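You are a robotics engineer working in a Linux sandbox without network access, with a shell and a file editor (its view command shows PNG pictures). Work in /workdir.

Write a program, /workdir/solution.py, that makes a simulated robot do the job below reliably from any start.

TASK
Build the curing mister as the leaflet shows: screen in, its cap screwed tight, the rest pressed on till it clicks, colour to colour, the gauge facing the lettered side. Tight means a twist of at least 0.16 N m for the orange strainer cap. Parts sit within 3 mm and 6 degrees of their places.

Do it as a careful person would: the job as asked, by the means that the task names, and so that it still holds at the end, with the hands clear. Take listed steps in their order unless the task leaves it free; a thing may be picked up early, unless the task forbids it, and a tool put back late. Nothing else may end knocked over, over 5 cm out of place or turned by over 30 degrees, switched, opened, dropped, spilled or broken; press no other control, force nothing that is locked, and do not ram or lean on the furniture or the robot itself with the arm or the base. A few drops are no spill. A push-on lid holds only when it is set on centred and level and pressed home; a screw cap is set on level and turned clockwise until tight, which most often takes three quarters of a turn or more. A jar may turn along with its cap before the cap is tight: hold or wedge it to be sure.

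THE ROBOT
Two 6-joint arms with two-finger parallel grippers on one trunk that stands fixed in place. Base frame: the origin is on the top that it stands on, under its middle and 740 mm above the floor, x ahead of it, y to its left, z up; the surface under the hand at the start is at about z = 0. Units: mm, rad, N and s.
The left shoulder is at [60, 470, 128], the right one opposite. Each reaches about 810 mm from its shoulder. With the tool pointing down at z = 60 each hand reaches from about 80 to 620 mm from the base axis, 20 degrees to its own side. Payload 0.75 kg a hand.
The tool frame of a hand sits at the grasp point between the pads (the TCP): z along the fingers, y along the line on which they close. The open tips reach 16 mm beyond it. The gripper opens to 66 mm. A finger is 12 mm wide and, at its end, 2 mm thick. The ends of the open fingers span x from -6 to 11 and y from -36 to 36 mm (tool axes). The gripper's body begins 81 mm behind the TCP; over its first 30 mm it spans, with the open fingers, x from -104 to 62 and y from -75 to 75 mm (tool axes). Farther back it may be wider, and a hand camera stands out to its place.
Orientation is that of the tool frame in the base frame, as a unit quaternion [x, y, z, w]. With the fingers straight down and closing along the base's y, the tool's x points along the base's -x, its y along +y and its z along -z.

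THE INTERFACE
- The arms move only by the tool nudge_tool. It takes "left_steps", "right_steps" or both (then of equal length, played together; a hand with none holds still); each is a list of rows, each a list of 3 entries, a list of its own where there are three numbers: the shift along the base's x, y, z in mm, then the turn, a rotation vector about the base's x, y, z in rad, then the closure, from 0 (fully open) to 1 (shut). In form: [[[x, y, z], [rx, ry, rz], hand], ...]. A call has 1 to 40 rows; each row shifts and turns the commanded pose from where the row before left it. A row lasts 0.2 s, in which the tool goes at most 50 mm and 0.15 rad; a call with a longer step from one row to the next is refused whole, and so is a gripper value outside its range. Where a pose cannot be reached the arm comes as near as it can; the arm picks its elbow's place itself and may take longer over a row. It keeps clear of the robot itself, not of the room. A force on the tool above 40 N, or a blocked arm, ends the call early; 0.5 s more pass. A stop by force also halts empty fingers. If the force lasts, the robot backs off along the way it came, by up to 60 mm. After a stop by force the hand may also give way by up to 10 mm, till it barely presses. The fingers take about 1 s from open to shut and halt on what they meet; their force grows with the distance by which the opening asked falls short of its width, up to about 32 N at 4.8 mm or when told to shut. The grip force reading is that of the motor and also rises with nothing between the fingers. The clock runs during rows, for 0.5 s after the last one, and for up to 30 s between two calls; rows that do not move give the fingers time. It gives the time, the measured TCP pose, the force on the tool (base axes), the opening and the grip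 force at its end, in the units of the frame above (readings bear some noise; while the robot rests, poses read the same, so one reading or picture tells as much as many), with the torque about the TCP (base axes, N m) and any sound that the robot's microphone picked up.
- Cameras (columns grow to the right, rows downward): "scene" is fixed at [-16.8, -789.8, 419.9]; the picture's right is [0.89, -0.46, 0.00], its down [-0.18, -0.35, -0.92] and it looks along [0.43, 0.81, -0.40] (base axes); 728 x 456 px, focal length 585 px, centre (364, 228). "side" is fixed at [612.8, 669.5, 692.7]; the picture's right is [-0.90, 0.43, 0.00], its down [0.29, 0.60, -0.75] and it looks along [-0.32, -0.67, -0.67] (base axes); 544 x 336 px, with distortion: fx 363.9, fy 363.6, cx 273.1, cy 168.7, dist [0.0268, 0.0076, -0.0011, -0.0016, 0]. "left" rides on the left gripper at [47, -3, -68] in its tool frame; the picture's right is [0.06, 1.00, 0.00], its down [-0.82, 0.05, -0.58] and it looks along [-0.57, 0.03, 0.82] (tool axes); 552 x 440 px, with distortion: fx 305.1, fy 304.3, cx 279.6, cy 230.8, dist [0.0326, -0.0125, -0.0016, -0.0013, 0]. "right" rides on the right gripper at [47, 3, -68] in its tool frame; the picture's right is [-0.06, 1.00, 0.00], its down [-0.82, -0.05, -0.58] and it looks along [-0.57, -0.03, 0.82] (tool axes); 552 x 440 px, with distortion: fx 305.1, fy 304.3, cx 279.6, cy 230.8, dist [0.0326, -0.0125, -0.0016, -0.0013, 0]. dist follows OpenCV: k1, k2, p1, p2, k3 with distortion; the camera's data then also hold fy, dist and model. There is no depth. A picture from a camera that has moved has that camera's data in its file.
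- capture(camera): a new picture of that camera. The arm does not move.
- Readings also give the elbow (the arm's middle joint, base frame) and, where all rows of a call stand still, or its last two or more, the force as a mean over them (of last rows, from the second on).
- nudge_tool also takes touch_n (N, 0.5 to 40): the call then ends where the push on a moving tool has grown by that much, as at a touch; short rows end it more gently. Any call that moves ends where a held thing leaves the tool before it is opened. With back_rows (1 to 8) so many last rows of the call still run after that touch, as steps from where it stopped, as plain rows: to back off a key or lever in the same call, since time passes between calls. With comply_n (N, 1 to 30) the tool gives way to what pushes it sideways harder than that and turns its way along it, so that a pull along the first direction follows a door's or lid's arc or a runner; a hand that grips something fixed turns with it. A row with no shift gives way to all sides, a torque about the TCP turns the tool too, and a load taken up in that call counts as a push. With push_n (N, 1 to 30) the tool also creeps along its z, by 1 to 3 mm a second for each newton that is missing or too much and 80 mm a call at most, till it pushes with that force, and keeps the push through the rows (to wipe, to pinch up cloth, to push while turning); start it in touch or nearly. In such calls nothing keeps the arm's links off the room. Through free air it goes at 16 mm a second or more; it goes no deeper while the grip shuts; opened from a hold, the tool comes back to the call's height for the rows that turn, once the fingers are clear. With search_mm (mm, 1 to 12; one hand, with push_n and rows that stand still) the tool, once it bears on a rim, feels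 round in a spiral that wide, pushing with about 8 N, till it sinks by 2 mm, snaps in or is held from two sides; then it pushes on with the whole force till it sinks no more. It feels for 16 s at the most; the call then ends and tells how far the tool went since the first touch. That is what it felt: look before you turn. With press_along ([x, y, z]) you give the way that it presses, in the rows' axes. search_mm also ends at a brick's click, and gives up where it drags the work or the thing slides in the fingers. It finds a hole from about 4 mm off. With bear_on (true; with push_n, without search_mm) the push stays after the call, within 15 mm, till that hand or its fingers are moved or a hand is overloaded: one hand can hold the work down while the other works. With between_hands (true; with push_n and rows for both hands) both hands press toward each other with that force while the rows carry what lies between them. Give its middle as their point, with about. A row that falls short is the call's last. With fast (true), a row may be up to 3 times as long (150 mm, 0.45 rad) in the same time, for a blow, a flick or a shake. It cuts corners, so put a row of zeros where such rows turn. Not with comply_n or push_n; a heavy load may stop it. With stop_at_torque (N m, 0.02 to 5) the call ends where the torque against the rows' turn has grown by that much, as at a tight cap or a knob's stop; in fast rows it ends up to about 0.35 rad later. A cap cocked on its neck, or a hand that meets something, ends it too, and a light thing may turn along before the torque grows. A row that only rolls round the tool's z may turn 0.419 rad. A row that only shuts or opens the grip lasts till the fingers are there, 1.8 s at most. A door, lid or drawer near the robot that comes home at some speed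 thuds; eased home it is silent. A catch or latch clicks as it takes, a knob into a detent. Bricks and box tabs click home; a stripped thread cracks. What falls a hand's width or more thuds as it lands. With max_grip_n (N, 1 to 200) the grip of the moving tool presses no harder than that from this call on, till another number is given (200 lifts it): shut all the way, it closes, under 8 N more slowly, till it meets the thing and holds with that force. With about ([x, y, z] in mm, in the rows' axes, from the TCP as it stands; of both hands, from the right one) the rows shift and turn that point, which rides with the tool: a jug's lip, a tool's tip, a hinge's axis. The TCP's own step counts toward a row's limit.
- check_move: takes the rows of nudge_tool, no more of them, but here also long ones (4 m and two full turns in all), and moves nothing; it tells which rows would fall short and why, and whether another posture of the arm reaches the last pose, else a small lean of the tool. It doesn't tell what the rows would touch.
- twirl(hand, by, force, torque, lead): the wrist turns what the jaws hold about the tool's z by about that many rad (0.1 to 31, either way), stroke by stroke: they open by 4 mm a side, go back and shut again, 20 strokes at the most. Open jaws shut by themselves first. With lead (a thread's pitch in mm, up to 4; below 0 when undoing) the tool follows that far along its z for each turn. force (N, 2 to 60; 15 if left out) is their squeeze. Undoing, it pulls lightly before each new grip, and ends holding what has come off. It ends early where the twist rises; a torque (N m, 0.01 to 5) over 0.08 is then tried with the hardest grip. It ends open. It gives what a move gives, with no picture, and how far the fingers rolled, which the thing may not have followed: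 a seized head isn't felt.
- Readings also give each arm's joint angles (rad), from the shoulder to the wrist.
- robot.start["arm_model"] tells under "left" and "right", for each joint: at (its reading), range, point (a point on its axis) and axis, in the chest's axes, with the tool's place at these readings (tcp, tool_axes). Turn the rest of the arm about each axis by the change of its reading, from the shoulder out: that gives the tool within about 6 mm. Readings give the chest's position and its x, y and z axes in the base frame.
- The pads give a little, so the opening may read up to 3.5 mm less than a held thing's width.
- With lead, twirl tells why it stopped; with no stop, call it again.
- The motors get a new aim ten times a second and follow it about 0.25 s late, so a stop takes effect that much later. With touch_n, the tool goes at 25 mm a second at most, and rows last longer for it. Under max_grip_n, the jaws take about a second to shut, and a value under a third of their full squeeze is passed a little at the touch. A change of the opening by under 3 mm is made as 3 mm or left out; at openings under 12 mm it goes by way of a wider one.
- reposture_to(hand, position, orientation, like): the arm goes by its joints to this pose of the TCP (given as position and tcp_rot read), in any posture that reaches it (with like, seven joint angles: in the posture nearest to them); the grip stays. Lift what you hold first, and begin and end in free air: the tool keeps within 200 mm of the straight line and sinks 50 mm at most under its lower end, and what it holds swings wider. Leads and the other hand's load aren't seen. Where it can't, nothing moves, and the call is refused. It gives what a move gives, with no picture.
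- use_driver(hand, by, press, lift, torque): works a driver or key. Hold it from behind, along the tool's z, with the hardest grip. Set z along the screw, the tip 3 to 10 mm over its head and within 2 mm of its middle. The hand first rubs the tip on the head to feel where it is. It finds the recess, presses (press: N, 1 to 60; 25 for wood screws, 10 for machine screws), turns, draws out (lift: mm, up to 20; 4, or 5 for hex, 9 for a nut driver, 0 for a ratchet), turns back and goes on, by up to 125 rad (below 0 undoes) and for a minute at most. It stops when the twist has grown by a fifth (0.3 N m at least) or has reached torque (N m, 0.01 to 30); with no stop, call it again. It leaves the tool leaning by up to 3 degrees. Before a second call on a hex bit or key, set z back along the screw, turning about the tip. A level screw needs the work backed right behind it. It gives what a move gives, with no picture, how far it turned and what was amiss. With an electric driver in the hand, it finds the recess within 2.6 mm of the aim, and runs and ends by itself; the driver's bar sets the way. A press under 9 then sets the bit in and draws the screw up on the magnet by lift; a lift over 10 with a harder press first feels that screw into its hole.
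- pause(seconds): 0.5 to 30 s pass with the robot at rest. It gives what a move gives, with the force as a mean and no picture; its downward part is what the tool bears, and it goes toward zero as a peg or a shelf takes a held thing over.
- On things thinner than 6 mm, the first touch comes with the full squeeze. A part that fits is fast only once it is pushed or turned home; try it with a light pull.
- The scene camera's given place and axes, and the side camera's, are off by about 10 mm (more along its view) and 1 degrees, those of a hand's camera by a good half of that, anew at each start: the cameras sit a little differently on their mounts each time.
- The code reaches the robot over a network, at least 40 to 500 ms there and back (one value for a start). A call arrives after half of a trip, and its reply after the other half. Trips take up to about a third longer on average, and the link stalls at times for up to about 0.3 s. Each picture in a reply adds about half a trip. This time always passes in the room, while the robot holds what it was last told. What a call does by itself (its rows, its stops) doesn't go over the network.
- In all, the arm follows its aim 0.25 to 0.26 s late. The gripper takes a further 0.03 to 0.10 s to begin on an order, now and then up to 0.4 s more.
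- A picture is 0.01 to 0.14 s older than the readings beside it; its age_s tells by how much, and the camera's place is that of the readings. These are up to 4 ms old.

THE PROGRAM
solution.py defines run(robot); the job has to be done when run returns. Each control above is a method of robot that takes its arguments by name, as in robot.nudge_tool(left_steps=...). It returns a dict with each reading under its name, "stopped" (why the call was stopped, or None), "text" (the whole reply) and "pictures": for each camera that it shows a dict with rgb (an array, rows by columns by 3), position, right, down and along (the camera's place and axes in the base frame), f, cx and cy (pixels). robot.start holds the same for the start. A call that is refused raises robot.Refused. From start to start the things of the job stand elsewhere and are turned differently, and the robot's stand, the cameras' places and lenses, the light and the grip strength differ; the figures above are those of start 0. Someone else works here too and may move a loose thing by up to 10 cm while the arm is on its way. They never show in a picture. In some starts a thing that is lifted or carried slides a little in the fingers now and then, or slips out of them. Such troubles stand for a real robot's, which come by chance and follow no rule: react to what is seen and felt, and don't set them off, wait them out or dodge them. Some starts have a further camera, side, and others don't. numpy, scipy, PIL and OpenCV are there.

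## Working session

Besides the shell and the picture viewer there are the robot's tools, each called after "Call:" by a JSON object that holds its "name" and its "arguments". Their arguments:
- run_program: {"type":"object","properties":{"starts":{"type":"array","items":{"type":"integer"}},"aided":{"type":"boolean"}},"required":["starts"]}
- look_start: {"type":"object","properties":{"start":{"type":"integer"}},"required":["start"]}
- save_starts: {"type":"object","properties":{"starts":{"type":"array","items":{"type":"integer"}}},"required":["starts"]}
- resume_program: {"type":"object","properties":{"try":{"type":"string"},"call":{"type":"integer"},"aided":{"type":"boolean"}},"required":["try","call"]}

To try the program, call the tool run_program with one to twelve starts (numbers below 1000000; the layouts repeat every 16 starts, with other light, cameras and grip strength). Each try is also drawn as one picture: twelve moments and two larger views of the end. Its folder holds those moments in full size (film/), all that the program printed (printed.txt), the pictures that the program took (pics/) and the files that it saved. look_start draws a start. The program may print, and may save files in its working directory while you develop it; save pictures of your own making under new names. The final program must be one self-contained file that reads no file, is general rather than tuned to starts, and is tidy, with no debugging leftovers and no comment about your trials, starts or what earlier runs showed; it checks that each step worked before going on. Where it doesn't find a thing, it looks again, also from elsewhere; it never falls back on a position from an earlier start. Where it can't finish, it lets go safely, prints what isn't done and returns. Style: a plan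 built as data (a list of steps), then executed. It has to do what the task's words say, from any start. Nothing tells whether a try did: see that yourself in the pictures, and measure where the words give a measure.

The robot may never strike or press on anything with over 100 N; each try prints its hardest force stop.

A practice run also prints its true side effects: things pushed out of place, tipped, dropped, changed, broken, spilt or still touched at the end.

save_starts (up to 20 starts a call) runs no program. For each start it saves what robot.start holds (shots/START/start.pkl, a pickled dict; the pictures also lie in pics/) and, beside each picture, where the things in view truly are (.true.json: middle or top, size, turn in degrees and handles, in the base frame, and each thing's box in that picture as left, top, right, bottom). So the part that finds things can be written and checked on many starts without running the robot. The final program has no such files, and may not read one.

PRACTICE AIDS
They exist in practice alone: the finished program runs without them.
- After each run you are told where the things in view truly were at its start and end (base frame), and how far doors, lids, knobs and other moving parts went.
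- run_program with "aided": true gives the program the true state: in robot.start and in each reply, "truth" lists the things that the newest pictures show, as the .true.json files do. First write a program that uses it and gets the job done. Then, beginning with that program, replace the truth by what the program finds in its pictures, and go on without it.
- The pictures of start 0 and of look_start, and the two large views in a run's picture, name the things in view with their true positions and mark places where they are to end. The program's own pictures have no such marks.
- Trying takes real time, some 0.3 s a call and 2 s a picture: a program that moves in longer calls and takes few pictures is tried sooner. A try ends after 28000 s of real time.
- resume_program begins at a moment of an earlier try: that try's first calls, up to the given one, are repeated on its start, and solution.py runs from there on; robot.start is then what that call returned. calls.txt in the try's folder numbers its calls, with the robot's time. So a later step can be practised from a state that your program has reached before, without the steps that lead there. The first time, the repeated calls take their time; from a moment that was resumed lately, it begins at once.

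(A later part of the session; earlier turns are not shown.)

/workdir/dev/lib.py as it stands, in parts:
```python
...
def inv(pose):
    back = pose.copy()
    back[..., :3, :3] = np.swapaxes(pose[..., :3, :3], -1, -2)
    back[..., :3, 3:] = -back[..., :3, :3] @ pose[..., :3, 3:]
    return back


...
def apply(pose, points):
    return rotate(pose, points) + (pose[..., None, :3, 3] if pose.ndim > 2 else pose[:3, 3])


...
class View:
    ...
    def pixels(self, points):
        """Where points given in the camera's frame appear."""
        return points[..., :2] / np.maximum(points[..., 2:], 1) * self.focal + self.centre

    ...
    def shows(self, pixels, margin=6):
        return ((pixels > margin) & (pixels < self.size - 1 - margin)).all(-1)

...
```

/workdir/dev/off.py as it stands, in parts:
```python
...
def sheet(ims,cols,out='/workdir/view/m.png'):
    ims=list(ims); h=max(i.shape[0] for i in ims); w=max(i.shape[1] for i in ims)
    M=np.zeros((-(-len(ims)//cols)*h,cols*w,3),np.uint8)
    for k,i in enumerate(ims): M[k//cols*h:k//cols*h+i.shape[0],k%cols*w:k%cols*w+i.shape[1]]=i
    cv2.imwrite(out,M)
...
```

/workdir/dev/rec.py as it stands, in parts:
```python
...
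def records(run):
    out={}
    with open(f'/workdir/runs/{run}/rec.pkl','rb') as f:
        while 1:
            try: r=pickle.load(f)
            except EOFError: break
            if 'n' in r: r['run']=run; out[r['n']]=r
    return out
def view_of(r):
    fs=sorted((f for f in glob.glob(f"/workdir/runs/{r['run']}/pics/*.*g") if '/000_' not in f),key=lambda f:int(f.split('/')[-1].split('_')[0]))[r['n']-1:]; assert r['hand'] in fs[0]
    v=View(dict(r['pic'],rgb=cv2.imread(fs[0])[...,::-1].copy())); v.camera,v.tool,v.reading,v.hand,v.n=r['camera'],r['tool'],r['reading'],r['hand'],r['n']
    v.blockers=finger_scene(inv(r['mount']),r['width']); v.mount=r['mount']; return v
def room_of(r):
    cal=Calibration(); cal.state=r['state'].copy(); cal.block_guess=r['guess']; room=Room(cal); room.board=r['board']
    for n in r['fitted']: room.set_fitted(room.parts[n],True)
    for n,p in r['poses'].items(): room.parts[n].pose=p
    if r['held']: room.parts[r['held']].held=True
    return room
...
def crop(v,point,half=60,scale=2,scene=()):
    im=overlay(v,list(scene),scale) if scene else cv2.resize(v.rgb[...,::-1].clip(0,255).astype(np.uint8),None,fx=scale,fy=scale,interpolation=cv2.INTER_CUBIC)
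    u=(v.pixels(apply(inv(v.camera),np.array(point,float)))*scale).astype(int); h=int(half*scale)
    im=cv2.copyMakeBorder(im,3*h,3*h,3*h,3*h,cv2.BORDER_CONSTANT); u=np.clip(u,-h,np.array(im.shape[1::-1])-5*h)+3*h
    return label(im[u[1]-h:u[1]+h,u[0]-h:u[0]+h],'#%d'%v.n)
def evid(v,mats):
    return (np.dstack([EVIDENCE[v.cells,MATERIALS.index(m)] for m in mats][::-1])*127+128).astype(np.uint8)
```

Call:
{"name": "run_program", "arguments": {"starts": [67,68,70,71,72,73,74,75,76,77,78,79], "aided": true}}

```text
start 67: the program ran to its end; ended at 1773 s after 1014 calls; force stops 0; side effects: none; picture: runs/027_start67/film.png
truly, at the start (base frame, mm): mister block middle [323.0, 78.0, 36.0], turned -172.0 degrees; strainer screen middle [314.0, 375.0, 33.0], turned 137.0 degrees; red riser middle [338.0, -379.0, 16.0], turned -59.0 degrees; red nozzle middle [485.0, -301.0, 21.0], turned 94.0 degrees; red tap knob middle [213.0, -281.0, 26.0], turned -30.0 degrees; yellow riser middle [413.0, -315.0, 64.0], turned -90.0 degrees; yellow nozzle middle [500.0, -185.0, 22.0], turned 116.0 degrees; yellow tap knob middle [99.0, -68.0, 14.0], turned -130.0 degrees; green riser middle [413.0, -245.0, 76.0], turned -90.0 degrees; green nozzle middle [457.0, -232.0, 22.0], turned 119.0 degrees; green tap knob middle [309.0, -310.0, 26.0], turned -32.0 degrees; pressure gauge middle [401.0, 400.0, 22.0], turned -120.0 degrees; blue hose tail middle [406.0, 349.0, 22.0], turned -130.0 degrees; black drain cap middle [171.0, 288.0, 10.0], turned 97.0 degrees; orange strainer cap middle [194.0, 341.0, 33.0], turned -133.0 degrees; mister ware board middle [353.0, 50.0, 12.0], turned -90.0 degrees
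truly, at the end (base frame, mm): mister block middle [317.0, 73.0, 36.0], turned -173.0 degrees; strainer screen middle [434.0, 62.0, 58.0], turned 20.0 degrees; red riser middle [305.0, 41.0, 79.0], turned -108.0 degrees; red nozzle middle [305.0, 41.0, 122.0], turned -81.0 degrees; red tap knob middle [298.0, 102.0, 54.0], turned -51.0 degrees; yellow riser middle [253.0, 35.0, 92.0], turned -151.0 degrees; yellow nozzle middle [253.0, 34.0, 148.0], turned -18.0 degrees; yellow tap knob middle [245.0, 95.0, 54.0], turned 45.0 degrees; green riser middle [200.0, 28.0, 104.0], turned 49.0 degrees; green nozzle middle [200.0, 28.0, 172.0], turned 2.0 degrees; green tap knob middle [193.0, 89.0, 54.0], turned 109.0 degrees; pressure gauge middle [365.0, 48.0, 70.0], turned -170.0 degrees; blue hose tail middle [363.0, 109.0, 63.0], turned -160.0 degrees; black drain cap middle [429.0, 123.0, 50.0], turned -126.0 degrees; orange strainer cap middle [434.0, 63.0, 66.0], turned 109.0 degrees; yellow cloth middle [119.0, 672.0, 21.0], its own corners [[70.0, 698.0, 1.0], [133.0, 585.0, 3.0], [111.0, 724.0, 53.0], [172.0, 772.0, 1.0]], 18% lying open

start 68: the program ran to its end; ended at 1740 s after 903 calls; force stops 0; side effects: none; picture: runs/027_start68/film.png
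truly, at the start (base frame, mm): mister block middle [376.0, 28.0, 36.0], turned 89.0 degrees; strainer screen middle [156.0, 221.0, 11.0], turned -88.0 degrees; red riser middle [380.0, -358.0, 22.0], turned -84.0 degrees; red nozzle middle [552.0, -239.0, 10.0], turned 71.0 degrees; red tap knob middle [249.0, -260.0, 26.0], turned -150.0 degrees; yellow riser middle [413.0, -315.0, 64.0], turned -90.0 degrees; yellow nozzle middle [469.0, -447.0, 10.0], turned -95.0 degrees; yellow tap knob middle [244.0, -118.0, 26.0], turned -162.0 degrees; green riser middle [413.0, -245.0, 76.0], turned -90.0 degrees; green nozzle middle [360.0, -210.0, 21.0], turned -115.0 degrees; green tap knob middle [314.0, -291.0, 26.0], turned -58.0 degrees; pressure gauge middle [443.0, 363.0, 22.0], turned 124.0 degrees; blue hose tail middle [363.0, 320.0, 22.0], turned -138.0 degrees; black drain cap middle [233.0, 263.0, 22.0], turned -2.0 degrees; orange strainer cap middle [245.0, 421.0, 33.0], turned 82.0 degrees; mister ware board middle [353.0, 50.0, 12.0], turned -90.0 degrees
truly, at the end (base frame, mm): mister block middle [367.0, 20.0, 36.0], turned 90.0 degrees; strainer screen middle [156.0, 221.0, 11.0], turned -88.0 degrees; red riser middle [337.0, 34.0, 79.0], turned -177.0 degrees; red nozzle middle [337.0, 34.0, 122.0], turned -91.0 degrees; red tap knob middle [398.0, 35.0, 54.0], turned 36.0 degrees; yellow riser middle [336.0, 87.0, 92.0], turned 177.0 degrees; yellow nozzle middle [336.0, 87.0, 147.0], turned 119.0 degrees; yellow tap knob middle [397.0, 88.0, 54.0], turned 126.0 degrees; green riser middle [336.0, 140.0, 104.0], turned 80.0 degrees; green nozzle middle [336.0, 140.0, 172.0], turned -104.0 degrees; green tap knob middle [397.0, 141.0, 54.0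], turned -74.0 degrees; pressure gauge middle [337.0, -26.0, 70.0], turned 92.0 degrees; blue hose tail middle [398.0, -30.0, 63.0], turned -176.0 degrees; black drain cap middle [404.0, -98.0, 50.0], turned -153.0 degrees; orange strainer cap middle [245.0, 421.0, 33.0], turned 82.0 degrees; yellow cloth middle [119.0, 672.0, 21.0], its own corners [[70.0, 698.0, 1.0], [133.0, 585.0, 3.0], [111.0, 724.0, 53.0], [172.0, 772.0, 1.0]], 18% lying open
not done: screen: it is not to be found
not done: strainer cap: the screen has to come first

start 70: the program ran to its end; ended at 1539 s after 878 calls; force stops 0; side effects: none; picture: runs/027_start70/film.png
truly, at the start (base frame, mm): mister block middle [323.0, 22.0, 36.0], turned -163.0 degrees; strainer screen middle [200.0, 199.0, 33.0], turned -23.0 degrees; red riser middle [531.0, -179.0, 16.0], turned 120.0 degrees; red nozzle middle [374.0, -215.0, 21.0], turned 156.0 degrees; red tap knob middle [168.0, -265.0, 14.0], turned 86.0 degrees; yellow riser middle [413.0, -315.0, 64.0], turned -90.0 degrees; yellow nozzle middle [426.0, -354.0, 21.0], turned -169.0 degrees; yellow tap knob middle [206.0, -150.0, 26.0], turned -4.0 degrees; green riser middle [413.0, -245.0, 76.0], turned -90.0 degrees; green nozzle middle [313.0, -118.0, 21.0], turned 155.0 degrees; green tap knob middle [302.0, -252.0, 26.0], turned -26.0 degrees; pressure gauge middle [448.0, 274.0, 22.0], turned -177.0 degrees; blue hose tail middle [436.0, 346.0, 22.0], turned 31.0 degrees; black drain cap middle [162.0, 284.0, 10.0], turned 119.0 degrees; orange strainer cap middle [309.0, 427.0, 33.0], turned -111.0 degrees; mister ware board middle [353.0, 50.0, 12.0], turned -90.0 degrees
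truly, at the end (base frame, mm): mister block middle [316.0, 28.0, 36.0], turned -158.0 degrees; strainer screen middle [431.0, 49.0, 58.0], turned -151.0 degrees; red riser middle [313.0, -5.0, 79.0], turned 160.0 degrees; red nozzle middle [313.0, -5.0, 122.0], turned -47.0 degrees; red tap knob middle [290.0, 51.0, 54.0], turned -25.0 degrees; yellow riser middle [264.0, -25.0, 92.0], turned -43.0 degrees; yellow nozzle middle [264.0, -25.0, 147.0], turned -11.0 degrees; yellow tap knob middle [241.0, 31.0, 54.0], turned 152.0 degrees; green riser middle [215.0, -45.0, 104.0], turned 64.0 degrees; green nozzle middle [215.0, -45.0, 172.0], turned 113.0 degrees; green tap knob middle [192.0, 11.0, 54.0], turned -92.0 degrees; pressure gauge middle [369.0, 17.0, 70.0], turned -158.0 degrees; blue hose tail middle [350.0, 76.0, 63.0], turned 64.0 degrees; black drain cap middle [411.0, 106.0, 50.0], turned 13.0 degrees; orange strainer cap middle [431.0, 49.0, 66.0], turned 62.0 degrees; yellow cloth middle [119.0, 672.0, 21.0], its own corners [[70.0, 698.0, 1.0], [133.0, 585.0, 3.0], [111.0, 724.0, 53.0], [172.0, 772.0, 1.0]], 18% lying open

start 71: the program ran to its end; ended at 1604 s after 917 calls; force stops 0; side effects: none; picture: runs/027_start71/film.png
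truly, at the start (base frame, mm): mister block middle [341.0, 100.0, 36.0], turned -16.0 degrees; strainer screen middle [245.0, 225.0, 33.0], turned 36.0 degrees; red riser middle [346.0, -317.0, 22.0], turned 149.0 degrees; red nozzle middle [333.0, -229.0, 22.0], turned 146.0 degrees; red tap knob middle [216.0, -244.0, 26.0], turned 158.0 degrees; yellow riser middle [416.0, -313.0, 64.0], turned -90.0 degrees; yellow nozzle middle [495.0, -191.0, 22.0], turned 169.0 degrees; yellow tap knob middle [252.0, -80.0, 26.0], turned 10.0 degrees; green riser middle [415.0, -243.0, 76.0], turned -90.0 degrees; green nozzle middle [489.0, -313.0, 22.0], turned -138.0 degrees; green tap knob middle [292.0, -365.0, 26.0], turned -107.0 degrees; pressure gauge middle [500.0, 297.0, 22.0], turned -109.0 degrees; blue hose tail middle [514.0, 376.0, 22.0], turned -105.0 degrees; black drain cap middle [282.0, 308.0, 22.0], turned -40.0 degrees; orange strainer cap middle [289.0, 418.0, 33.0], turned 76.0 degrees; mister ware board middle [355.0, 52.0, 12.0], turned -90.0 degrees
truly, at the end (base frame, mm): mister block middle [337.0, 92.0, 36.0], turned -19.0 degrees; strainer screen middle [236.0, 152.0, 58.0], turned -146.0 degrees; red riser middle [361.0, 116.0, 79.0], turned -118.0 degrees; red nozzle middle [361.0, 116.0, 122.0], turned -152.0 degrees; red tap knob middle [341.0, 58.0, 54.0], turned -86.0 degrees; yellow riser middle [411.0, 98.0, 92.0], turned 166.0 degrees; yellow nozzle middle [411.0, 99.0, 147.0], turned 121.0 degrees; yellow tap knob middle [391.0, 41.0, 54.0], turned -9.0 degrees; green riser middle [461.0, 81.0, 104.0], turned -102.0 degrees; green nozzle middle [461.0, 81.0, 173.0], turned -128.0 degrees; green tap knob middle [441.0, 24.0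, 54.0], turned 45.0 degrees; pressure gauge middle [304.0, 135.0, 70.0], turned -19.0 degrees; blue hose tail middle [279.0, 79.0, 63.0], turned -121.0 degrees; black drain cap middle [213.0, 96.0, 50.0], turned -69.0 degrees; orange strainer cap middle [236.0, 152.0, 66.0], turned -100.0 degrees; yellow cloth middle [119.0, 672.0, 21.0], its own corners [[70.0, 698.0, 1.0], [133.0, 585.0, 3.0], [111.0, 724.0, 53.0], [172.0, 772.0, 1.0]], 18% lying open

start 72: the program ran to its end; ended at 1522 s after 869 calls; force stops 0; side effects: none; picture: runs/027_start72/film.png
truly, at the start (base frame, mm): mister block middle [335.0, 80.0, 36.0], turned -58.0 degrees; strainer screen middle [356.0, 438.0, 33.0], turned -2.0 degrees; red riser middle [480.0, -202.0, 22.0], turned -101.0 degrees; red nozzle middle [515.0, -187.0, 21.0], turned -171.0 degrees; red tap knob middle [269.0, -361.0, 26.0], turned 120.0 degrees; yellow riser middle [413.0, -315.0, 64.0], turned -90.0 degrees; yellow nozzle middle [370.0, -282.0, 22.0], turned 162.0 degrees; yellow tap knob middle [166.0, -111.0, 14.0], turned -166.0 degrees; green riser middle [413.0, -245.0, 76.0], turned -90.0 degrees; green nozzle middle [405.0, -198.0, 21.0], turned -150.0 degrees; green tap knob middle [248.0, -294.0, 26.0], turned 127.0 degrees; pressure gauge middle [397.0, 311.0, 22.0], turned -97.0 degrees; blue hose tail middle [524.0, 301.0, 18.0], turned -32.0 degrees; black drain cap middle [237.0, 316.0, 22.0], turned -6.0 degrees; orange strainer cap middle [216.0, 372.0, 33.0], turned -148.0 degrees; mister ware board middle [353.0, 50.0, 12.0], turned -90.0 degrees
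truly, at the end (base frame, mm): mister block middle [329.0, 71.0, 36.0], turned -61.0 degrees; strainer screen middle [294.0, 184.0, 58.0], turned 94.0 degrees; red riser middle [362.0, 72.0, 79.0], turned -165.0 degrees; red nozzle middle [362.0, 72.0, 123.0], turned -165.0 degrees; red tap knob middle [309.0, 42.0, 54.0], turned -144.0 degrees; yellow riser middle [388.0, 26.0, 92.0], turned 56.0 degrees; yellow nozzle middle [388.0, 25.0, 148.0], turned -159.0 degrees; yellow tap knob middle [334.0, -4.0, 54.0], turned -11.0 degrees; green riser middle [413.0, -21.0, 104.0], turned 55.0 degrees; green nozzle middle [413.0, -21.0, 172.0], turned -160.0 degrees; green tap knob middle [360.0, -50.0, 54.0], turned -53.0 degrees; pressure gauge middle [333.0, 125.0, 70.0], turned -61.0 degrees; blue hose tail middle [277.0, 99.0, 63.0], turned -103.0 degrees; black drain cap middle [240.0, 156.0, 50.0], turned -114.0 degrees; orange strainer cap middle [294.0, 183.0, 66.0], turned 55.0 degrees; yellow cloth middle [119.0, 672.0, 21.0], its own corners [[70.0, 698.0, 1.0], [133.0, 585.0, 3.0], [111.0, 724.0, 53.0], [172.0, 772.0, 1.0]], 18% lying open

start 73: the program ran to its end; ended at 1757 s after 957 calls; force stops 1, the hardest at 40 N; side effects: none; picture: runs/027_start73/film.png
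truly, at the start (base frame, mm): mister block middle [401.0, 55.0, 36.0], turned 79.0 degrees; strainer screen middle [268.0, 204.0, 33.0], turned -103.0 degrees; red riser middle [398.0, -355.0, 20.0], turned -36.0 degrees; red nozzle middle [472.0, -360.0, 22.0], turned 18.0 degrees; red tap knob middle [163.0, -250.0, 14.0], turned -101.0 degrees; yellow riser middle [413.0, -315.0, 64.0], turned -90.0 degrees; yellow nozzle middle [428.0, -413.0, 9.0], turned 41.0 degrees; yellow tap knob middle [166.0, -178.0, 14.0], turned 103.0 degrees; green riser middle [413.0, -245.0, 76.0], turned -90.0 degrees; green nozzle middle [338.0, -196.0, 22.0], turned 147.0 degrees; green tap knob middle [291.0, -250.0, 26.0], turned -36.0 degrees; pressure gauge middle [483.0, 292.0, 22.0], turned 161.0 degrees; blue hose tail middle [414.0, 397.0, 22.0], turned 3.0 degrees; black drain cap middle [289.0, 312.0, 22.0], turned 8.0 degrees; orange strainer cap middle [142.0, 283.0, 21.0], turned -96.0 degrees; mister ware board middle [353.0, 50.0, 12.0], turned -90.0 degrees
truly, at the end (base frame, mm): mister block middle [392.0, 46.0, 36.0], turned 80.0 degrees; red riser middle [366.0, 66.0, 79.0], turned -140.0 degrees; red nozzle middle [365.0, 66.0, 123.0], turned -104.0 degrees; red tap knob middle [426.0, 55.0, 54.0], turned 155.0 degrees; yellow riser middle [375.0, 118.0, 92.0], turned 108.0 degrees; yellow nozzle middle [375.0, 118.0, 149.0], turned 57.0 degrees; yellow tap knob middle [435.0, 108.0, 54.0], turned 36.0 degrees; green riser middle [384.0, 171.0, 104.0], turned 174.0 degrees; green nozzle middle [384.0, 171.0, 173.0], turned -161.0 degrees; green tap knob middle [444.0, 160.0, 54.0], turned 73.0 degrees; pressure gauge middle [355.0, 7.0, 70.0],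 turned 81.0 degrees; blue hose tail middle [414.0, -9.0, 63.0], turned -174.0 degrees; black drain cap middle [407.0, -76.0, 50.0], turned 71.0 degrees; orange strainer cap middle [348.0, -63.0, 66.0], turned 35.0 degrees; yellow cloth middle [119.0, 672.0, 21.0], its own corners [[70.0, 698.0, 1.0], [133.0, 585.0, 3.0], [111.0, 724.0, 53.0], [172.0, 772.0, 1.0]], 18% lying open; teal t-shirt middle [127.0, -716.0, 46.0], its own corners (two of the hem, then the upper outer ends) [[225.0, -759.0, 2.0], [193.0, -740.0, 2.0], [224.0, -676.0, 31.0], [223.0, -690.0, 4.0]], the middle of its top edge [68.0, -695.0, 79.0], 12% lying open

start 74: the program ran to its end; ended at 1545 s after 818 calls; force stops 0; side effects: none; picture: runs/027_start74/film.png
truly, at the start (base frame, mm): mister block middle [432.0, 14.0, 36.0], turned -83.0 degrees; strainer screen middle [252.0, 222.0, 33.0], turned 162.0 degrees; red riser middle [397.0, -380.0, 17.0], turned -153.0 degrees; red nozzle middle [480.0, -262.0, 21.0], turned -88.0 degrees; red tap knob middle [240.0, -265.0, 26.0], turned -36.0 degrees; yellow riser middle [413.0, -315.0, 64.0], turned -90.0 degrees; yellow nozzle middle [354.0, -363.0, 21.0], turned -55.0 degrees; yellow tap knob middle [165.0, -120.0, 14.0], turned 87.0 degrees; green riser middle [413.0, -245.0, 76.0], turned -90.0 degrees; green nozzle middle [477.0, -319.0, 21.0], turned -155.0 degrees; green tap knob middle [159.0, -230.0, 14.0], turned -117.0 degrees; pressure gauge middle [374.0, 345.0, 22.0], turned -5.0 degrees; blue hose tail middle [497.0, 296.0, 22.0], turned -37.0 degrees; black drain cap middle [190.0, 300.0, 22.0], turned 65.0 degrees; orange strainer cap middle [269.0, 291.0, 33.0], turned 30.0 degrees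; mister ware board middle [353.0, 50.0, 12.0], turned -90.0 degrees
truly, at the end (base frame, mm): mister block middle [413.0, 12.0, 36.0], turned -82.0 degrees; strainer screen middle [420.0, 129.0, 58.0], turned -117.0 degrees; red riser middle [445.0, 1.0, 79.0], turned 151.0 degrees; red nozzle middle [445.0, 1.0, 123.0], turned -174.0 degrees; red tap knob middle [384.0, -8.0, 54.0], turned 173.0 degrees; yellow riser middle [452.0, -51.0, 92.0], turned 125.0 degrees; yellow nozzle middle [452.0, -51.0, 148.0], turned 70.0 degrees; yellow tap knob middle [392.0, -60.0, 54.0], turned -132.0 degrees; green riser middle [460.0, -104.0, 104.0], turned 137.0 degrees; green nozzle middle [460.0, -104.0, 172.0], turned -125.0 degrees; green tap knob middle [400.0, -113.0, 54.0], turned 109.0 degrees; pressure gauge middle [436.0, 61.0, 70.0], turned -82.0 degrees; blue hose tail middle [375.0, 57.0, 63.0], turned -154.0 degrees; black drain cap middle [360.0, 123.0, 50.0], turned -165.0 degrees; orange strainer cap middle [420.0, 129.0, 66.0], turned 158.0 degrees; yellow cloth middle [119.0, 672.0, 21.0], its own corners [[70.0, 698.0, 1.0], [133.0, 585.0, 3.0], [111.0, 724.0, 53.0], [172.0, 772.0, 1.0]], 18% lying open

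start 75: the program ran to its end; ended at 1760 s after 927 calls; force stops 0; side effects: none; picture: runs/027_start75/film.png
truly, at the start (base frame, mm): mister block middle [324.0, 3.0, 36.0], turned 178.0 degrees; strainer screen middle [158.0, 197.0, 11.0], turned 90.0 degrees; red riser middle [499.0, -365.0, 20.0], turned -59.0 degrees; red nozzle middle [396.0, -402.0, 9.0], turned -120.0 degrees; red tap knob middle [323.0, -455.0, 14.0], turned -157.0 degrees; yellow riser middle [413.0, -315.0, 64.0], turned -90.0 degrees; yellow nozzle middle [476.0, -319.0, 21.0], turned -109.0 degrees; yellow tap knob middle [219.0, -192.0, 26.0], turned 176.0 degrees; green riser middle [413.0, -245.0, 76.0], turned -90.0 degrees; green nozzle middle [432.0, -181.0, 22.0], turned 173.0 degrees; green tap knob middle [163.0, -264.0, 14.0], turned -152.0 degrees; pressure gauge middle [509.0, 381.0, 22.0], turned -121.0 degrees; blue hose tail middle [465.0, 317.0, 22.0], turned 175.0 degrees; black drain cap middle [169.0, 345.0, 9.0], turned 78.0 degrees; orange strainer cap middle [285.0, 328.0, 33.0], turned -64.0 degrees; mister ware board middle [353.0, 50.0, 12.0], turned -90.0 degrees
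truly, at the end (base frame, mm): mister block middle [315.0, -3.0, 36.0], turned -179.0 degrees; strainer screen middle [431.0, -25.0, 58.0], turned -123.0 degrees; red riser middle [301.0, -33.0, 79.0], turned -12.0 degrees; red nozzle middle [301.0, -33.0, 122.0], turned 160.0 degrees; red tap knob middle [299.0, 28.0, 54.0], turned 129.0 degrees; yellow riser middle [248.0, -35.0, 92.0], turned -65.0 degrees; yellow nozzle middle [248.0, -35.0, 148.0], turned -103.0 degrees; yellow tap knob middle [246.0, 26.0, 54.0], turned 78.0 degrees; green riser middle [195.0, -36.0, 104.0], turned 179.0 degrees; green nozzle middle [194.0, -36.0, 173.0], turned -83.0 degrees; green tap knob middle [193.0, 25.0, 54.0], turned -31.0 degrees; pressure gauge middle [361.0, -32.0, 70.0], turned -179.0 degrees; blue hose tail middle [364.0, 29.0, 63.0], turned 54.0 degrees; black drain cap middle [432.0, 36.0, 50.0], turned 137.0 degrees; orange strainer cap middle [430.0, -24.0, 66.0], turned 54.0 degrees; yellow cloth middle [119.0, 672.0, 21.0], its own corners [[70.0, 698.0, 1.0], [133.0, 585.0, 3.0], [111.0, 724.0, 53.0], [172.0, 772.0, 1.0]], 18% lying open

start 76: the program ran to its end; ended at 1776 s after 859 calls; force stops 0; side effects: none; picture: runs/027_start76/film.png
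truly, at the start (base frame, mm): mister block middle [437.0, 69.0, 36.0], turned -97.0 degrees; strainer screen middle [344.0, 308.0, 33.0], turned 99.0 degrees; red riser middle [499.0, -251.0, 21.0], turned -88.0 degrees; red nozzle middle [363.0, -200.0, 21.0], turned 43.0 degrees; red tap knob middle [322.0, -251.0, 26.0], turned -86.0 degrees; yellow riser middle [413.0, -315.0, 64.0], turned -90.0 degrees; yellow nozzle middle [466.0, -368.0, 22.0], turned 134.0 degrees; yellow tap knob middle [162.0, -220.0, 14.0], turned 15.0 degrees; green riser middle [413.0, -245.0, 76.0], turned -90.0 degrees; green nozzle middle [481.0, -288.0, 21.0], turned 112.0 degrees; green tap knob middle [134.0, -326.0, 14.0], turned -5.0 degrees; pressure gauge middle [503.0, 282.0, 22.0], turned -65.0 degrees; blue hose tail middle [483.0, 386.0, 22.0], turned 119.0 degrees; black drain cap middle [297.0, 281.0, 22.0], turned 0.0 degrees; orange strainer cap middle [223.0, 274.0, 33.0], turned -89.0 degrees; mister ware board middle [353.0, 50.0, 12.0], turned -90.0 degrees
truly, at the end (base frame, mm): mister block middle [421.0, 64.0, 36.0], turned -97.0 degrees; strainer screen middle [459.0, 176.0, 58.0], turned -163.0 degrees; red riser middle [449.0, 45.0, 79.0], turned 70.0 degrees; red nozzle middle [449.0, 45.0, 122.0], turned -177.0 degrees; red tap knob middle [389.0, 52.0, 54.0], turned 56.0 degrees; yellow riser middle [443.0, -7.0, 92.0], turned 23.0 degrees; yellow nozzle middle [443.0, -7.0, 147.0], turned 147.0 degrees; yellow tap knob middle [382.0, 0.0, 54.0], turned 169.0 degrees; green riser middle [437.0, -60.0, 104.0], turned 147.0 degrees; green nozzle middle [437.0, -60.0, 172.0], turned -55.0 degrees; green tap knob middle [376.0, -53.0, 54.0], turned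 -114.0 degrees; pressure gauge middle [456.0, 105.0, 70.0], turned -98.0 degrees; blue hose tail middle [396.0, 117.0, 63.0], turned -169.0 degrees; black drain cap middle [399.0, 185.0, 50.0], turned 86.0 degrees; orange strainer cap middle [459.0, 175.0, 66.0], turned 113.0 degrees; yellow cloth middle [119.0, 672.0, 21.0], its own corners [[70.0, 698.0, 1.0], [133.0, 585.0, 3.0], [111.0, 724.0, 53.0], [172.0, 772.0, 1.0]], 18% lying open

start 77: the program ran to its end; ended at 1522 s after 877 calls; force stops 0; side effects: none; picture: runs/027_start77/film.png
truly, at the start (base frame, mm): mister block middle [360.0, 7.0, 36.0], turned -22.0 degrees; strainer screen middle [356.0, 431.0, 33.0], turned 161.0 degrees; red riser middle [531.0, -247.0, 16.0], turned 83.0 degrees; red nozzle middle [326.0, -336.0, 21.0], turned -48.0 degrees; red tap knob middle [164.0, -260.0, 14.0], turned 25.0 degrees; yellow riser middle [413.0, -315.0, 64.0], turned -90.0 degrees; yellow nozzle middle [497.0, -355.0, 21.0], turned -103.0 degrees; yellow tap knob middle [229.0, -167.0, 26.0], turned 44.0 degrees; green riser middle [413.0, -245.0, 76.0], turned -90.0 degrees; green nozzle middle [335.0, -297.0, 21.0], turned -121.0 degrees; green tap knob middle [257.0, -318.0, 26.0], turned 69.0 degrees; pressure gauge middle [434.0, 342.0, 22.0], turned -179.0 degrees; blue hose tail middle [496.0, 339.0, 22.0], turned -133.0 degrees; black drain cap middle [284.0, 359.0, 22.0], turned 127.0 degrees; orange strainer cap middle [208.0, 315.0, 33.0], turned -119.0 degrees; mister ware board middle [353.0, 50.0, 12.0], turned -90.0 degrees
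truly, at the end (base frame, mm): mister block middle [347.0, -5.0, 36.0], turned -28.0 degrees; strainer screen middle [257.0, 71.0, 58.0], turned 83.0 degrees; red riser middle [374.0, 15.0, 79.0], turned 15.0 degrees; red nozzle middle [374.0, 14.0, 122.0], turned -138.0 degrees; red tap knob middle [345.0, -39.0, 54.0], turned -159.0 degrees; yellow riser middle [421.0, -11.0, 92.0], turned 161.0 degrees; yellow nozzle middle [421.0, -11.0, 147.0], turned 177.0 degrees; yellow tap knob middle [392.0, -64.0, 54.0], turned 148.0 degrees; green riser middle [467.0, -36.0, 104.0], turned -12.0 degrees; green nozzle middle [467.0, -36.0, 173.0], turned -118.0 degrees; green tap knob middle [439.0, -89.0, 54.0], turned -145.0 degrees; pressure gauge middle [321.0, 43.0, 70.0], turned -29.0 degrees; blue hose tail middle [288.0, -8.0, 63.0], turned -4.0 degrees; black drain cap middle [226.0, 19.0, 50.0], turned -50.0 degrees; orange strainer cap middle [257.0, 71.0, 66.0], turned 88.0 degrees; yellow cloth middle [119.0, 672.0, 21.0], its own corners [[70.0, 698.0, 1.0], [133.0, 585.0, 3.0], [111.0, 724.0, 53.0], [172.0, 772.0, 1.0]], 18% lying open

start 78: the program ran to its end; ended at 1445 s after 853 calls; force stops 0; side effects: none; picture: runs/027_start78/film.png
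truly, at the start (base frame, mm): mister block middle [350.0, 85.0, 36.0], turned 98.0 degrees; strainer screen middle [194.0, 252.0, 33.0], turned -115.0 degrees; red riser middle [368.0, -330.0, 22.0], turned -87.0 degrees; red nozzle middle [428.0, -352.0, 22.0], turned 173.0 degrees; red tap knob middle [311.0, -260.0, 26.0], turned 37.0 degrees; yellow riser middle [413.0, -315.0, 64.0], turned -90.0 degrees; yellow nozzle middle [487.0, -320.0, 22.0], turned -174.0 degrees; yellow tap knob middle [226.0, -142.0, 26.0], turned -112.0 degrees; green riser middle [413.0, -245.0, 76.0], turned -90.0 degrees; green nozzle middle [480.0, -201.0, 22.0], turned 173.0 degrees; green tap knob middle [273.0, -333.0, 26.0], turned 126.0 degrees; pressure gauge middle [452.0, 371.0, 22.0], turned -135.0 degrees; blue hose tail middle [385.0, 360.0, 22.0], turned -86.0 degrees; black drain cap middle [224.0, 378.0, 22.0], turned 172.0 degrees; orange strainer cap middle [263.0, 328.0, 33.0], turned -15.0 degrees; mister ware board middle [353.0, 50.0, 12.0], turned -90.0 degrees
truly, at the end (base frame, mm): mister block middle [341.0, 74.0, 36.0], turned 100.0 degrees; strainer screen middle [338.0, -43.0, 58.0], turned 107.0 degrees; red riser middle [309.0, 83.0, 79.0], turned -92.0 degrees; red nozzle middle [309.0, 83.0, 122.0], turned -105.0 degrees; red tap knob middle [369.0, 94.0, 54.0], turned -37.0 degrees; yellow riser middle [300.0, 135.0, 92.0], turned -152.0 degrees; yellow nozzle middle [300.0, 135.0, 147.0], turned -94.0 degrees; yellow tap knob middle [360.0, 146.0, 54.0], turned 126.0 degrees; green riser middle [290.0, 188.0, 104.0], turned -173.0 degrees; green nozzle middle [290.0, 188.0, 172.0], turned -85.0 degrees; green tap knob middle [350.0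, 198.0, 54.0], turned 138.0 degrees; pressure gauge middle [320.0, 24.0, 70.0], turned 100.0 degrees; blue hose tail middle [381.0, 30.0, 63.0], turned 36.0 degrees; black drain cap middle [397.0, -36.0, 50.0], turned -117.0 degrees; orange strainer cap middle [338.0, -44.0, 66.0], turned 93.0 degrees; yellow cloth middle [119.0, 672.0, 21.0], its own corners [[70.0, 698.0, 1.0], [133.0, 585.0, 3.0], [111.0, 724.0, 53.0], [172.0, 772.0, 1.0]], 18% lying open

start 79: the program ran to its end; ended at 1621 s after 896 calls; force stops 0; side effects: none; picture: runs/027_start79/film.png
truly, at the start (base frame, mm): mister block middle [324.0, -35.0, 36.0], turned 178.0 degrees; strainer screen middle [196.0, 203.0, 33.0], turned -164.0 degrees; red riser middle [465.0, -345.0, 20.0], turned -164.0 degrees; red nozzle middle [488.0, -270.0, 21.0], turned 144.0 degrees; red tap knob middle [223.0, -307.0, 26.0], turned -99.0 degrees; yellow riser middle [410.0, -304.0, 64.0], turned -90.0 degrees; yellow nozzle middle [349.0, -282.0, 21.0], turned -135.0 degrees; yellow tap knob middle [122.0, -202.0, 14.0], turned -168.0 degrees; green riser middle [410.0, -234.0, 76.0], turned -90.0 degrees; green nozzle middle [347.0, -341.0, 21.0], turned -160.0 degrees; green tap knob middle [271.0, -417.0, 14.0], turned -134.0 degrees; pressure gauge middle [514.0, 402.0, 22.0], turned -59.0 degrees; blue hose tail middle [419.0, 318.0, 22.0], turned -112.0 degrees; black drain cap middle [212.0, 332.0, 22.0], turned 148.0 degrees; orange strainer cap middle [262.0, 451.0, 33.0], turned 146.0 degrees; mister ware board middle [352.0, 61.0, 12.0], turned -90.0 degrees
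truly, at the end (base frame, mm): mister block middle [319.0, -34.0, 36.0], turned 178.0 degrees; strainer screen middle [432.0, -63.0, 58.0], turned 79.0 degrees; red riser middle [303.0, -63.0, 79.0], turned -7.0 degrees; red nozzle middle [303.0, -63.0, 122.0], turned -35.0 degrees; red tap knob middle [305.0, -2.0, 54.0], turned 3.0 degrees; yellow riser middle [250.0, -61.0, 92.0], turned -30.0 degrees; yellow nozzle middle [250.0, -61.0, 147.0], turned -91.0 degrees; yellow tap knob middle [252.0, 0.0, 54.0], turned 19.0 degrees; green riser middle [197.0, -59.0, 104.0], turned -180.0 degrees; green nozzle middle [197.0, -59.0, 172.0], turned -103.0 degrees; green tap knob middle [199.0, 2.0, 54.0], turned 90.0 degrees; pressure gauge middle [363.0, -66.0, 70.0], turned 178.0 degrees; blue hose tail middle [370.0, -5.0, 63.0], turned 59.0 degrees; black drain cap middle [438.0, -3.0, 50.0], turned 28.0 degrees; orange strainer cap middle [433.0, -62.0, 66.0], turned -17.0 degrees; teal t-shirt middle [126.0, -716.0, 46.0], its own corners (two of the hem, then the upper outer ends) [[225.0, -759.0, 2.0], [193.0, -740.0, 2.0], [223.0, -676.0, 31.0], [222.0, -690.0, 4.0]], the middle of its top edge [68.0, -695.0, 79.0], 12% lying open
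```

```bash
cd /workdir; grep -n "SETBACK\|VALUEERROR\|REFUSED\|!! stopped [^N]\|!! short\|make_room\|loosen_all\|NO ROUTE\|thud" runs/027*/log.txt | cut -c10-170; grep -n "screen" runs/027_start68/log.txt | cut -c1-170 | head -40
```

```text
start67/log.txt:111: 298   500   32    SETBACK in grip_cap it is not seen on the well
start67/log.txt:130: 330   548   34    SETBACK in grip_cap it is not seen on the well
start67/log.txt:149: 362   598   36    SETBACK in grip_cap it is not seen on the well
start68/log.txt:37: 142   269   75   SETBACK in drop_in it is not to be found
start68/log.txt:52: 196   378  101   SETBACK in drop_in it is not to be found
start68/log.txt:67: 250   487  133   SETBACK in drop_in it is not to be found
start68/log.txt:82: 304   597  163   SETBACK in drop_in it is not to be found
start68/log.txt:85: 306   626  163   SETBACK in drop_in it is not to be found
start68/log.txt:88: 308   629  163   SETBACK in drop_in it is not to be found
start68/log.txt:234: 504  1004  179    SETBACK in pick it is not where it was
start68/log.txt:489: 889  1720  212   SETBACK in drop_in it is not to be found
start68/log.txt:492: 891  1722  212   SETBACK in drop_in it is not to be found
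start68/log.txt:495: 893  1725  212   SETBACK in drop_in it is not to be found
start68/log.txt:498: 895  1727  212   SETBACK in drop_in it is not to be found
start68/log.txt:501: 897  1729  212   SETBACK in drop_in it is not to be found
start68/log.txt:504: 899  1732  212   SETBACK in drop_in it is not to be found
start71/log.txt:128: 330   554   35    SETBACK in lower_onto the grip does not suit the place
start71/log.txt:222: 474   808   45    SETBACK in lower_onto it has shifted in the fingers
start72/log.txt:285: 545   958   57    SETBACK in pick it is not where it was
start72/log.txt:328: 607  1056   60     !! stopped stopped in row 1 (right hand): the held thing left the tool; the commanded pose is now the measured one heard 
start72/log.txt:338: 617  1069   60   SETBACK in press_on it does not click
start73/log.txt:285: 589  1058   53     !! stopped stopped in row 2 (right hand): the force on the tool passed its limit at 40 N (the readings are from after the
start73/log.txt:295: 601  1080   54   SETBACK in press_on it is not seen on its seat
17:  78   134   37   locate> #24 screen 0.52 err [ 194.8 -311.8   34. ] tilt 18/90
19:  78   134   37  drop_in screen
20:  78   134   37   inspect screen
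22:  84   174   38   search_near screen
36: 142   269   75   survey> board [353.85  47.84] missing ['screen']
39: 144   302   75  drop_in screen
51: 196   378  101   survey> board [353.85  47.84] missing ['screen']
54: 198   404  101  drop_in screen
66: 250   487  133   survey> board [353.85  47.84] missing ['screen']
69: 252   518  133  drop_in screen
81: 304   597  163   survey> board [353.85  47.84] missing ['screen']
84: 306   626  163  drop_in screen
87: 308   629  163  drop_in screen
488: 889  1720  212  drop_in screen
491: 891  1722  212  drop_in screen
494: 893  1725  212  drop_in screen
497: 895  1727  212  drop_in screen
500: 897  1729  212  drop_in screen
503: 899  1732  212  drop_in screen
```

```bash
cd /workdir/dev; cat > t_where.py <<'EOF'
from t_path import *
# usage: t_where.py run name a b : crops of pictures a..b that show the true place of the part
run,name,a,b=sys.argv[1],sys.argv[2],int(sys.argv[3]),int(sys.argv[4]); R=records(run); ims=[]
c=[R[n]['truth'][name]['centre'] for n in R if a<=n<=b and name in R[n]['truth']][0]
for n in range(a,b+1):
    v=view_of(R[n]); P=apply(inv(v.camera),np.array(c,float))
    if P[2]>0 and v.shows(v.pixels(P[None]))[0]:
        u=v.pixels(P).astype(int); e=cv2.copyMakeBorder(evid(v,(room_of(R[n]).parts[name].colours*3)[:3]),55,55,55,55,0)
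        ims+=[crop(v,c,55,2),cv2.resize(e[u[1]:u[1]+110,u[0]:u[0]+110],None,fx=2,fy=2)]
sheet(ims[:24],6)
EOF
python3 t_where.py 027_start68 screen 5 45; cat ../src/30_colours.py | cut -c1-220
```

```text
# ---------------------------------------------------------------- pictures

# The materials' colours as mixtures over log(red / green), log(blue / green) and log(contrast):
# material, share, mean, lower triangle of the covariance's root. "wood" and "other" are the background.
COLOURS = [
    ("wood", 0.500, (0.27, -0.22, -0.01), (0.031, -0.015, 0.030, -0.017, 0.003, 0.120)),
    ("other", 0.250, (-0.05, -0.22, 0.03), (0.029, 0.007, 0.034, 0.002, 0.010, 0.130)),
    ("other", 0.240, (0.04, -0.03, 0.02), (0.030, -0.005, 0.030, 0.000, 0.000, 0.150)),
    ("other", 0.010, (0.10, -0.19, 0.07), (0.051, -0.009, 0.067, -0.059, 0.255, 0.254)),
    ("red", 0.798, (0.83, -0.15, 0.06), (0.158, -0.036, 0.040, -0.086, 0.046, 0.213)),
    ("red", 0.202, (0.99, -0.24, -0.39), (0.096, -0.004, 0.055, -0.025, 0.148, 0.308)),
    ("yellow", 0.412, (0.22, -0.90, 0.30), (0.048, -0.042, 0.133, -0.091, 0.003, 0.260)),
    ("yellow", 0.354, (0.27, -1.15, -0.02), (0.048, -0.030, 0.135, -0.181, -0.022, 0.318)),
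    ("yellow", 0.233, (0.10, -0.61, 0.38), (0.073, -0.123, 0.143, 0.042, -0.021, 0.208)),
    ("green", 0.805, (-0.46, -0.44, 0.07), (0.094, 0.064, 0.047, 0.086, 0.075, 0.218)),
    ("green", 0.182, (-0.41, -0.54, -0.58), (0.117, 0.032, 0.052, -0.018, 0.117, 0.288)),
    ("blue", 1.000, (-0.36, 0.41, 0.04), (0.081, -0.035, 0.037, 0.020, -0.017, 0.257)),
    ("orange", 0.611, (0.52, -0.76, -0.03), (0.057, -0.082, 0.110, -0.123, -0.061, 0.330)),
    ("orange", 0.389, (0.44, -0.61, 0.29), (0.082, -0.068, 0.102, -0.019, 0.056, 0.192)),
    ("black", 0.836, (0.05, -0.03, -0.30), (0.035, -0.006, 0.033, -0.055, 0.044, 0.257)),
    ("black", 0.164, (0.16, -0.12, -1.07), (0.059, -0.035, 0.045, -0.067, 0.026, 0.235)),
    ("white", 0.609, (0.05, -0.07, 0.49), (0.043, -0.029, 0.049, -0.100, 0.110, 0.264)),
    ("white", 0.308, (0.06, -0.08, 0.41), (0.044, -0.031, 0.051, -0.118, 0.127, 0.267)),
    ("white", 0.083, (0.08, -0.12, 0.18), (0.040, -0.009, 0.044, -0.037, 0.086, 0.235)),
    ("steel", 1.000, (0.07, -0.07, 0.27), (0.042, -0.018, 0.040, -0.138, 0.101, 0.310)),
    ("mesh", 0.250, (0.03, -0.02, 0.25), (0.039, -0.012, 0.035, 0.000, 0.000, 0.330)),
    ("mesh", 0.500, (0.18, -0.14, -0.44), (0.057, -0.040, 0.041, -0.130, 0.060, 0.201)),
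    ("mesh", 0.250, (0.05, -0.04, -0.28), (0.039, -0.012, 0.035, -0.041, 0.011, 0.217)),
    ("brass", 0.818, (0.23, -0.68, -0.01), (0.052, -0.060, 0.091, -0.039, 0.078, 0.316)),
    ("brass", 0.143, (0.10, -0.25, 0.42), (0.074, -0.097, 0.103, -0.205, 0.106, 0.236)),
    ("brass", 0.038, (0.26, -0.63, -0.39), (0.239, -0.164, 0.288, 0.025, 0.019, 0.245)),
    ("block", 0.948, (-0.09, 0.02, 0.11), (0.039, -0.007, 0.031, -0.013, 0.014, 0.217)),
    ("block", 0.052, (0.02, -0.05, -0.46), (0.069, -0.028, 0.038, -0.003, 0.014, 0.246)),
]
```

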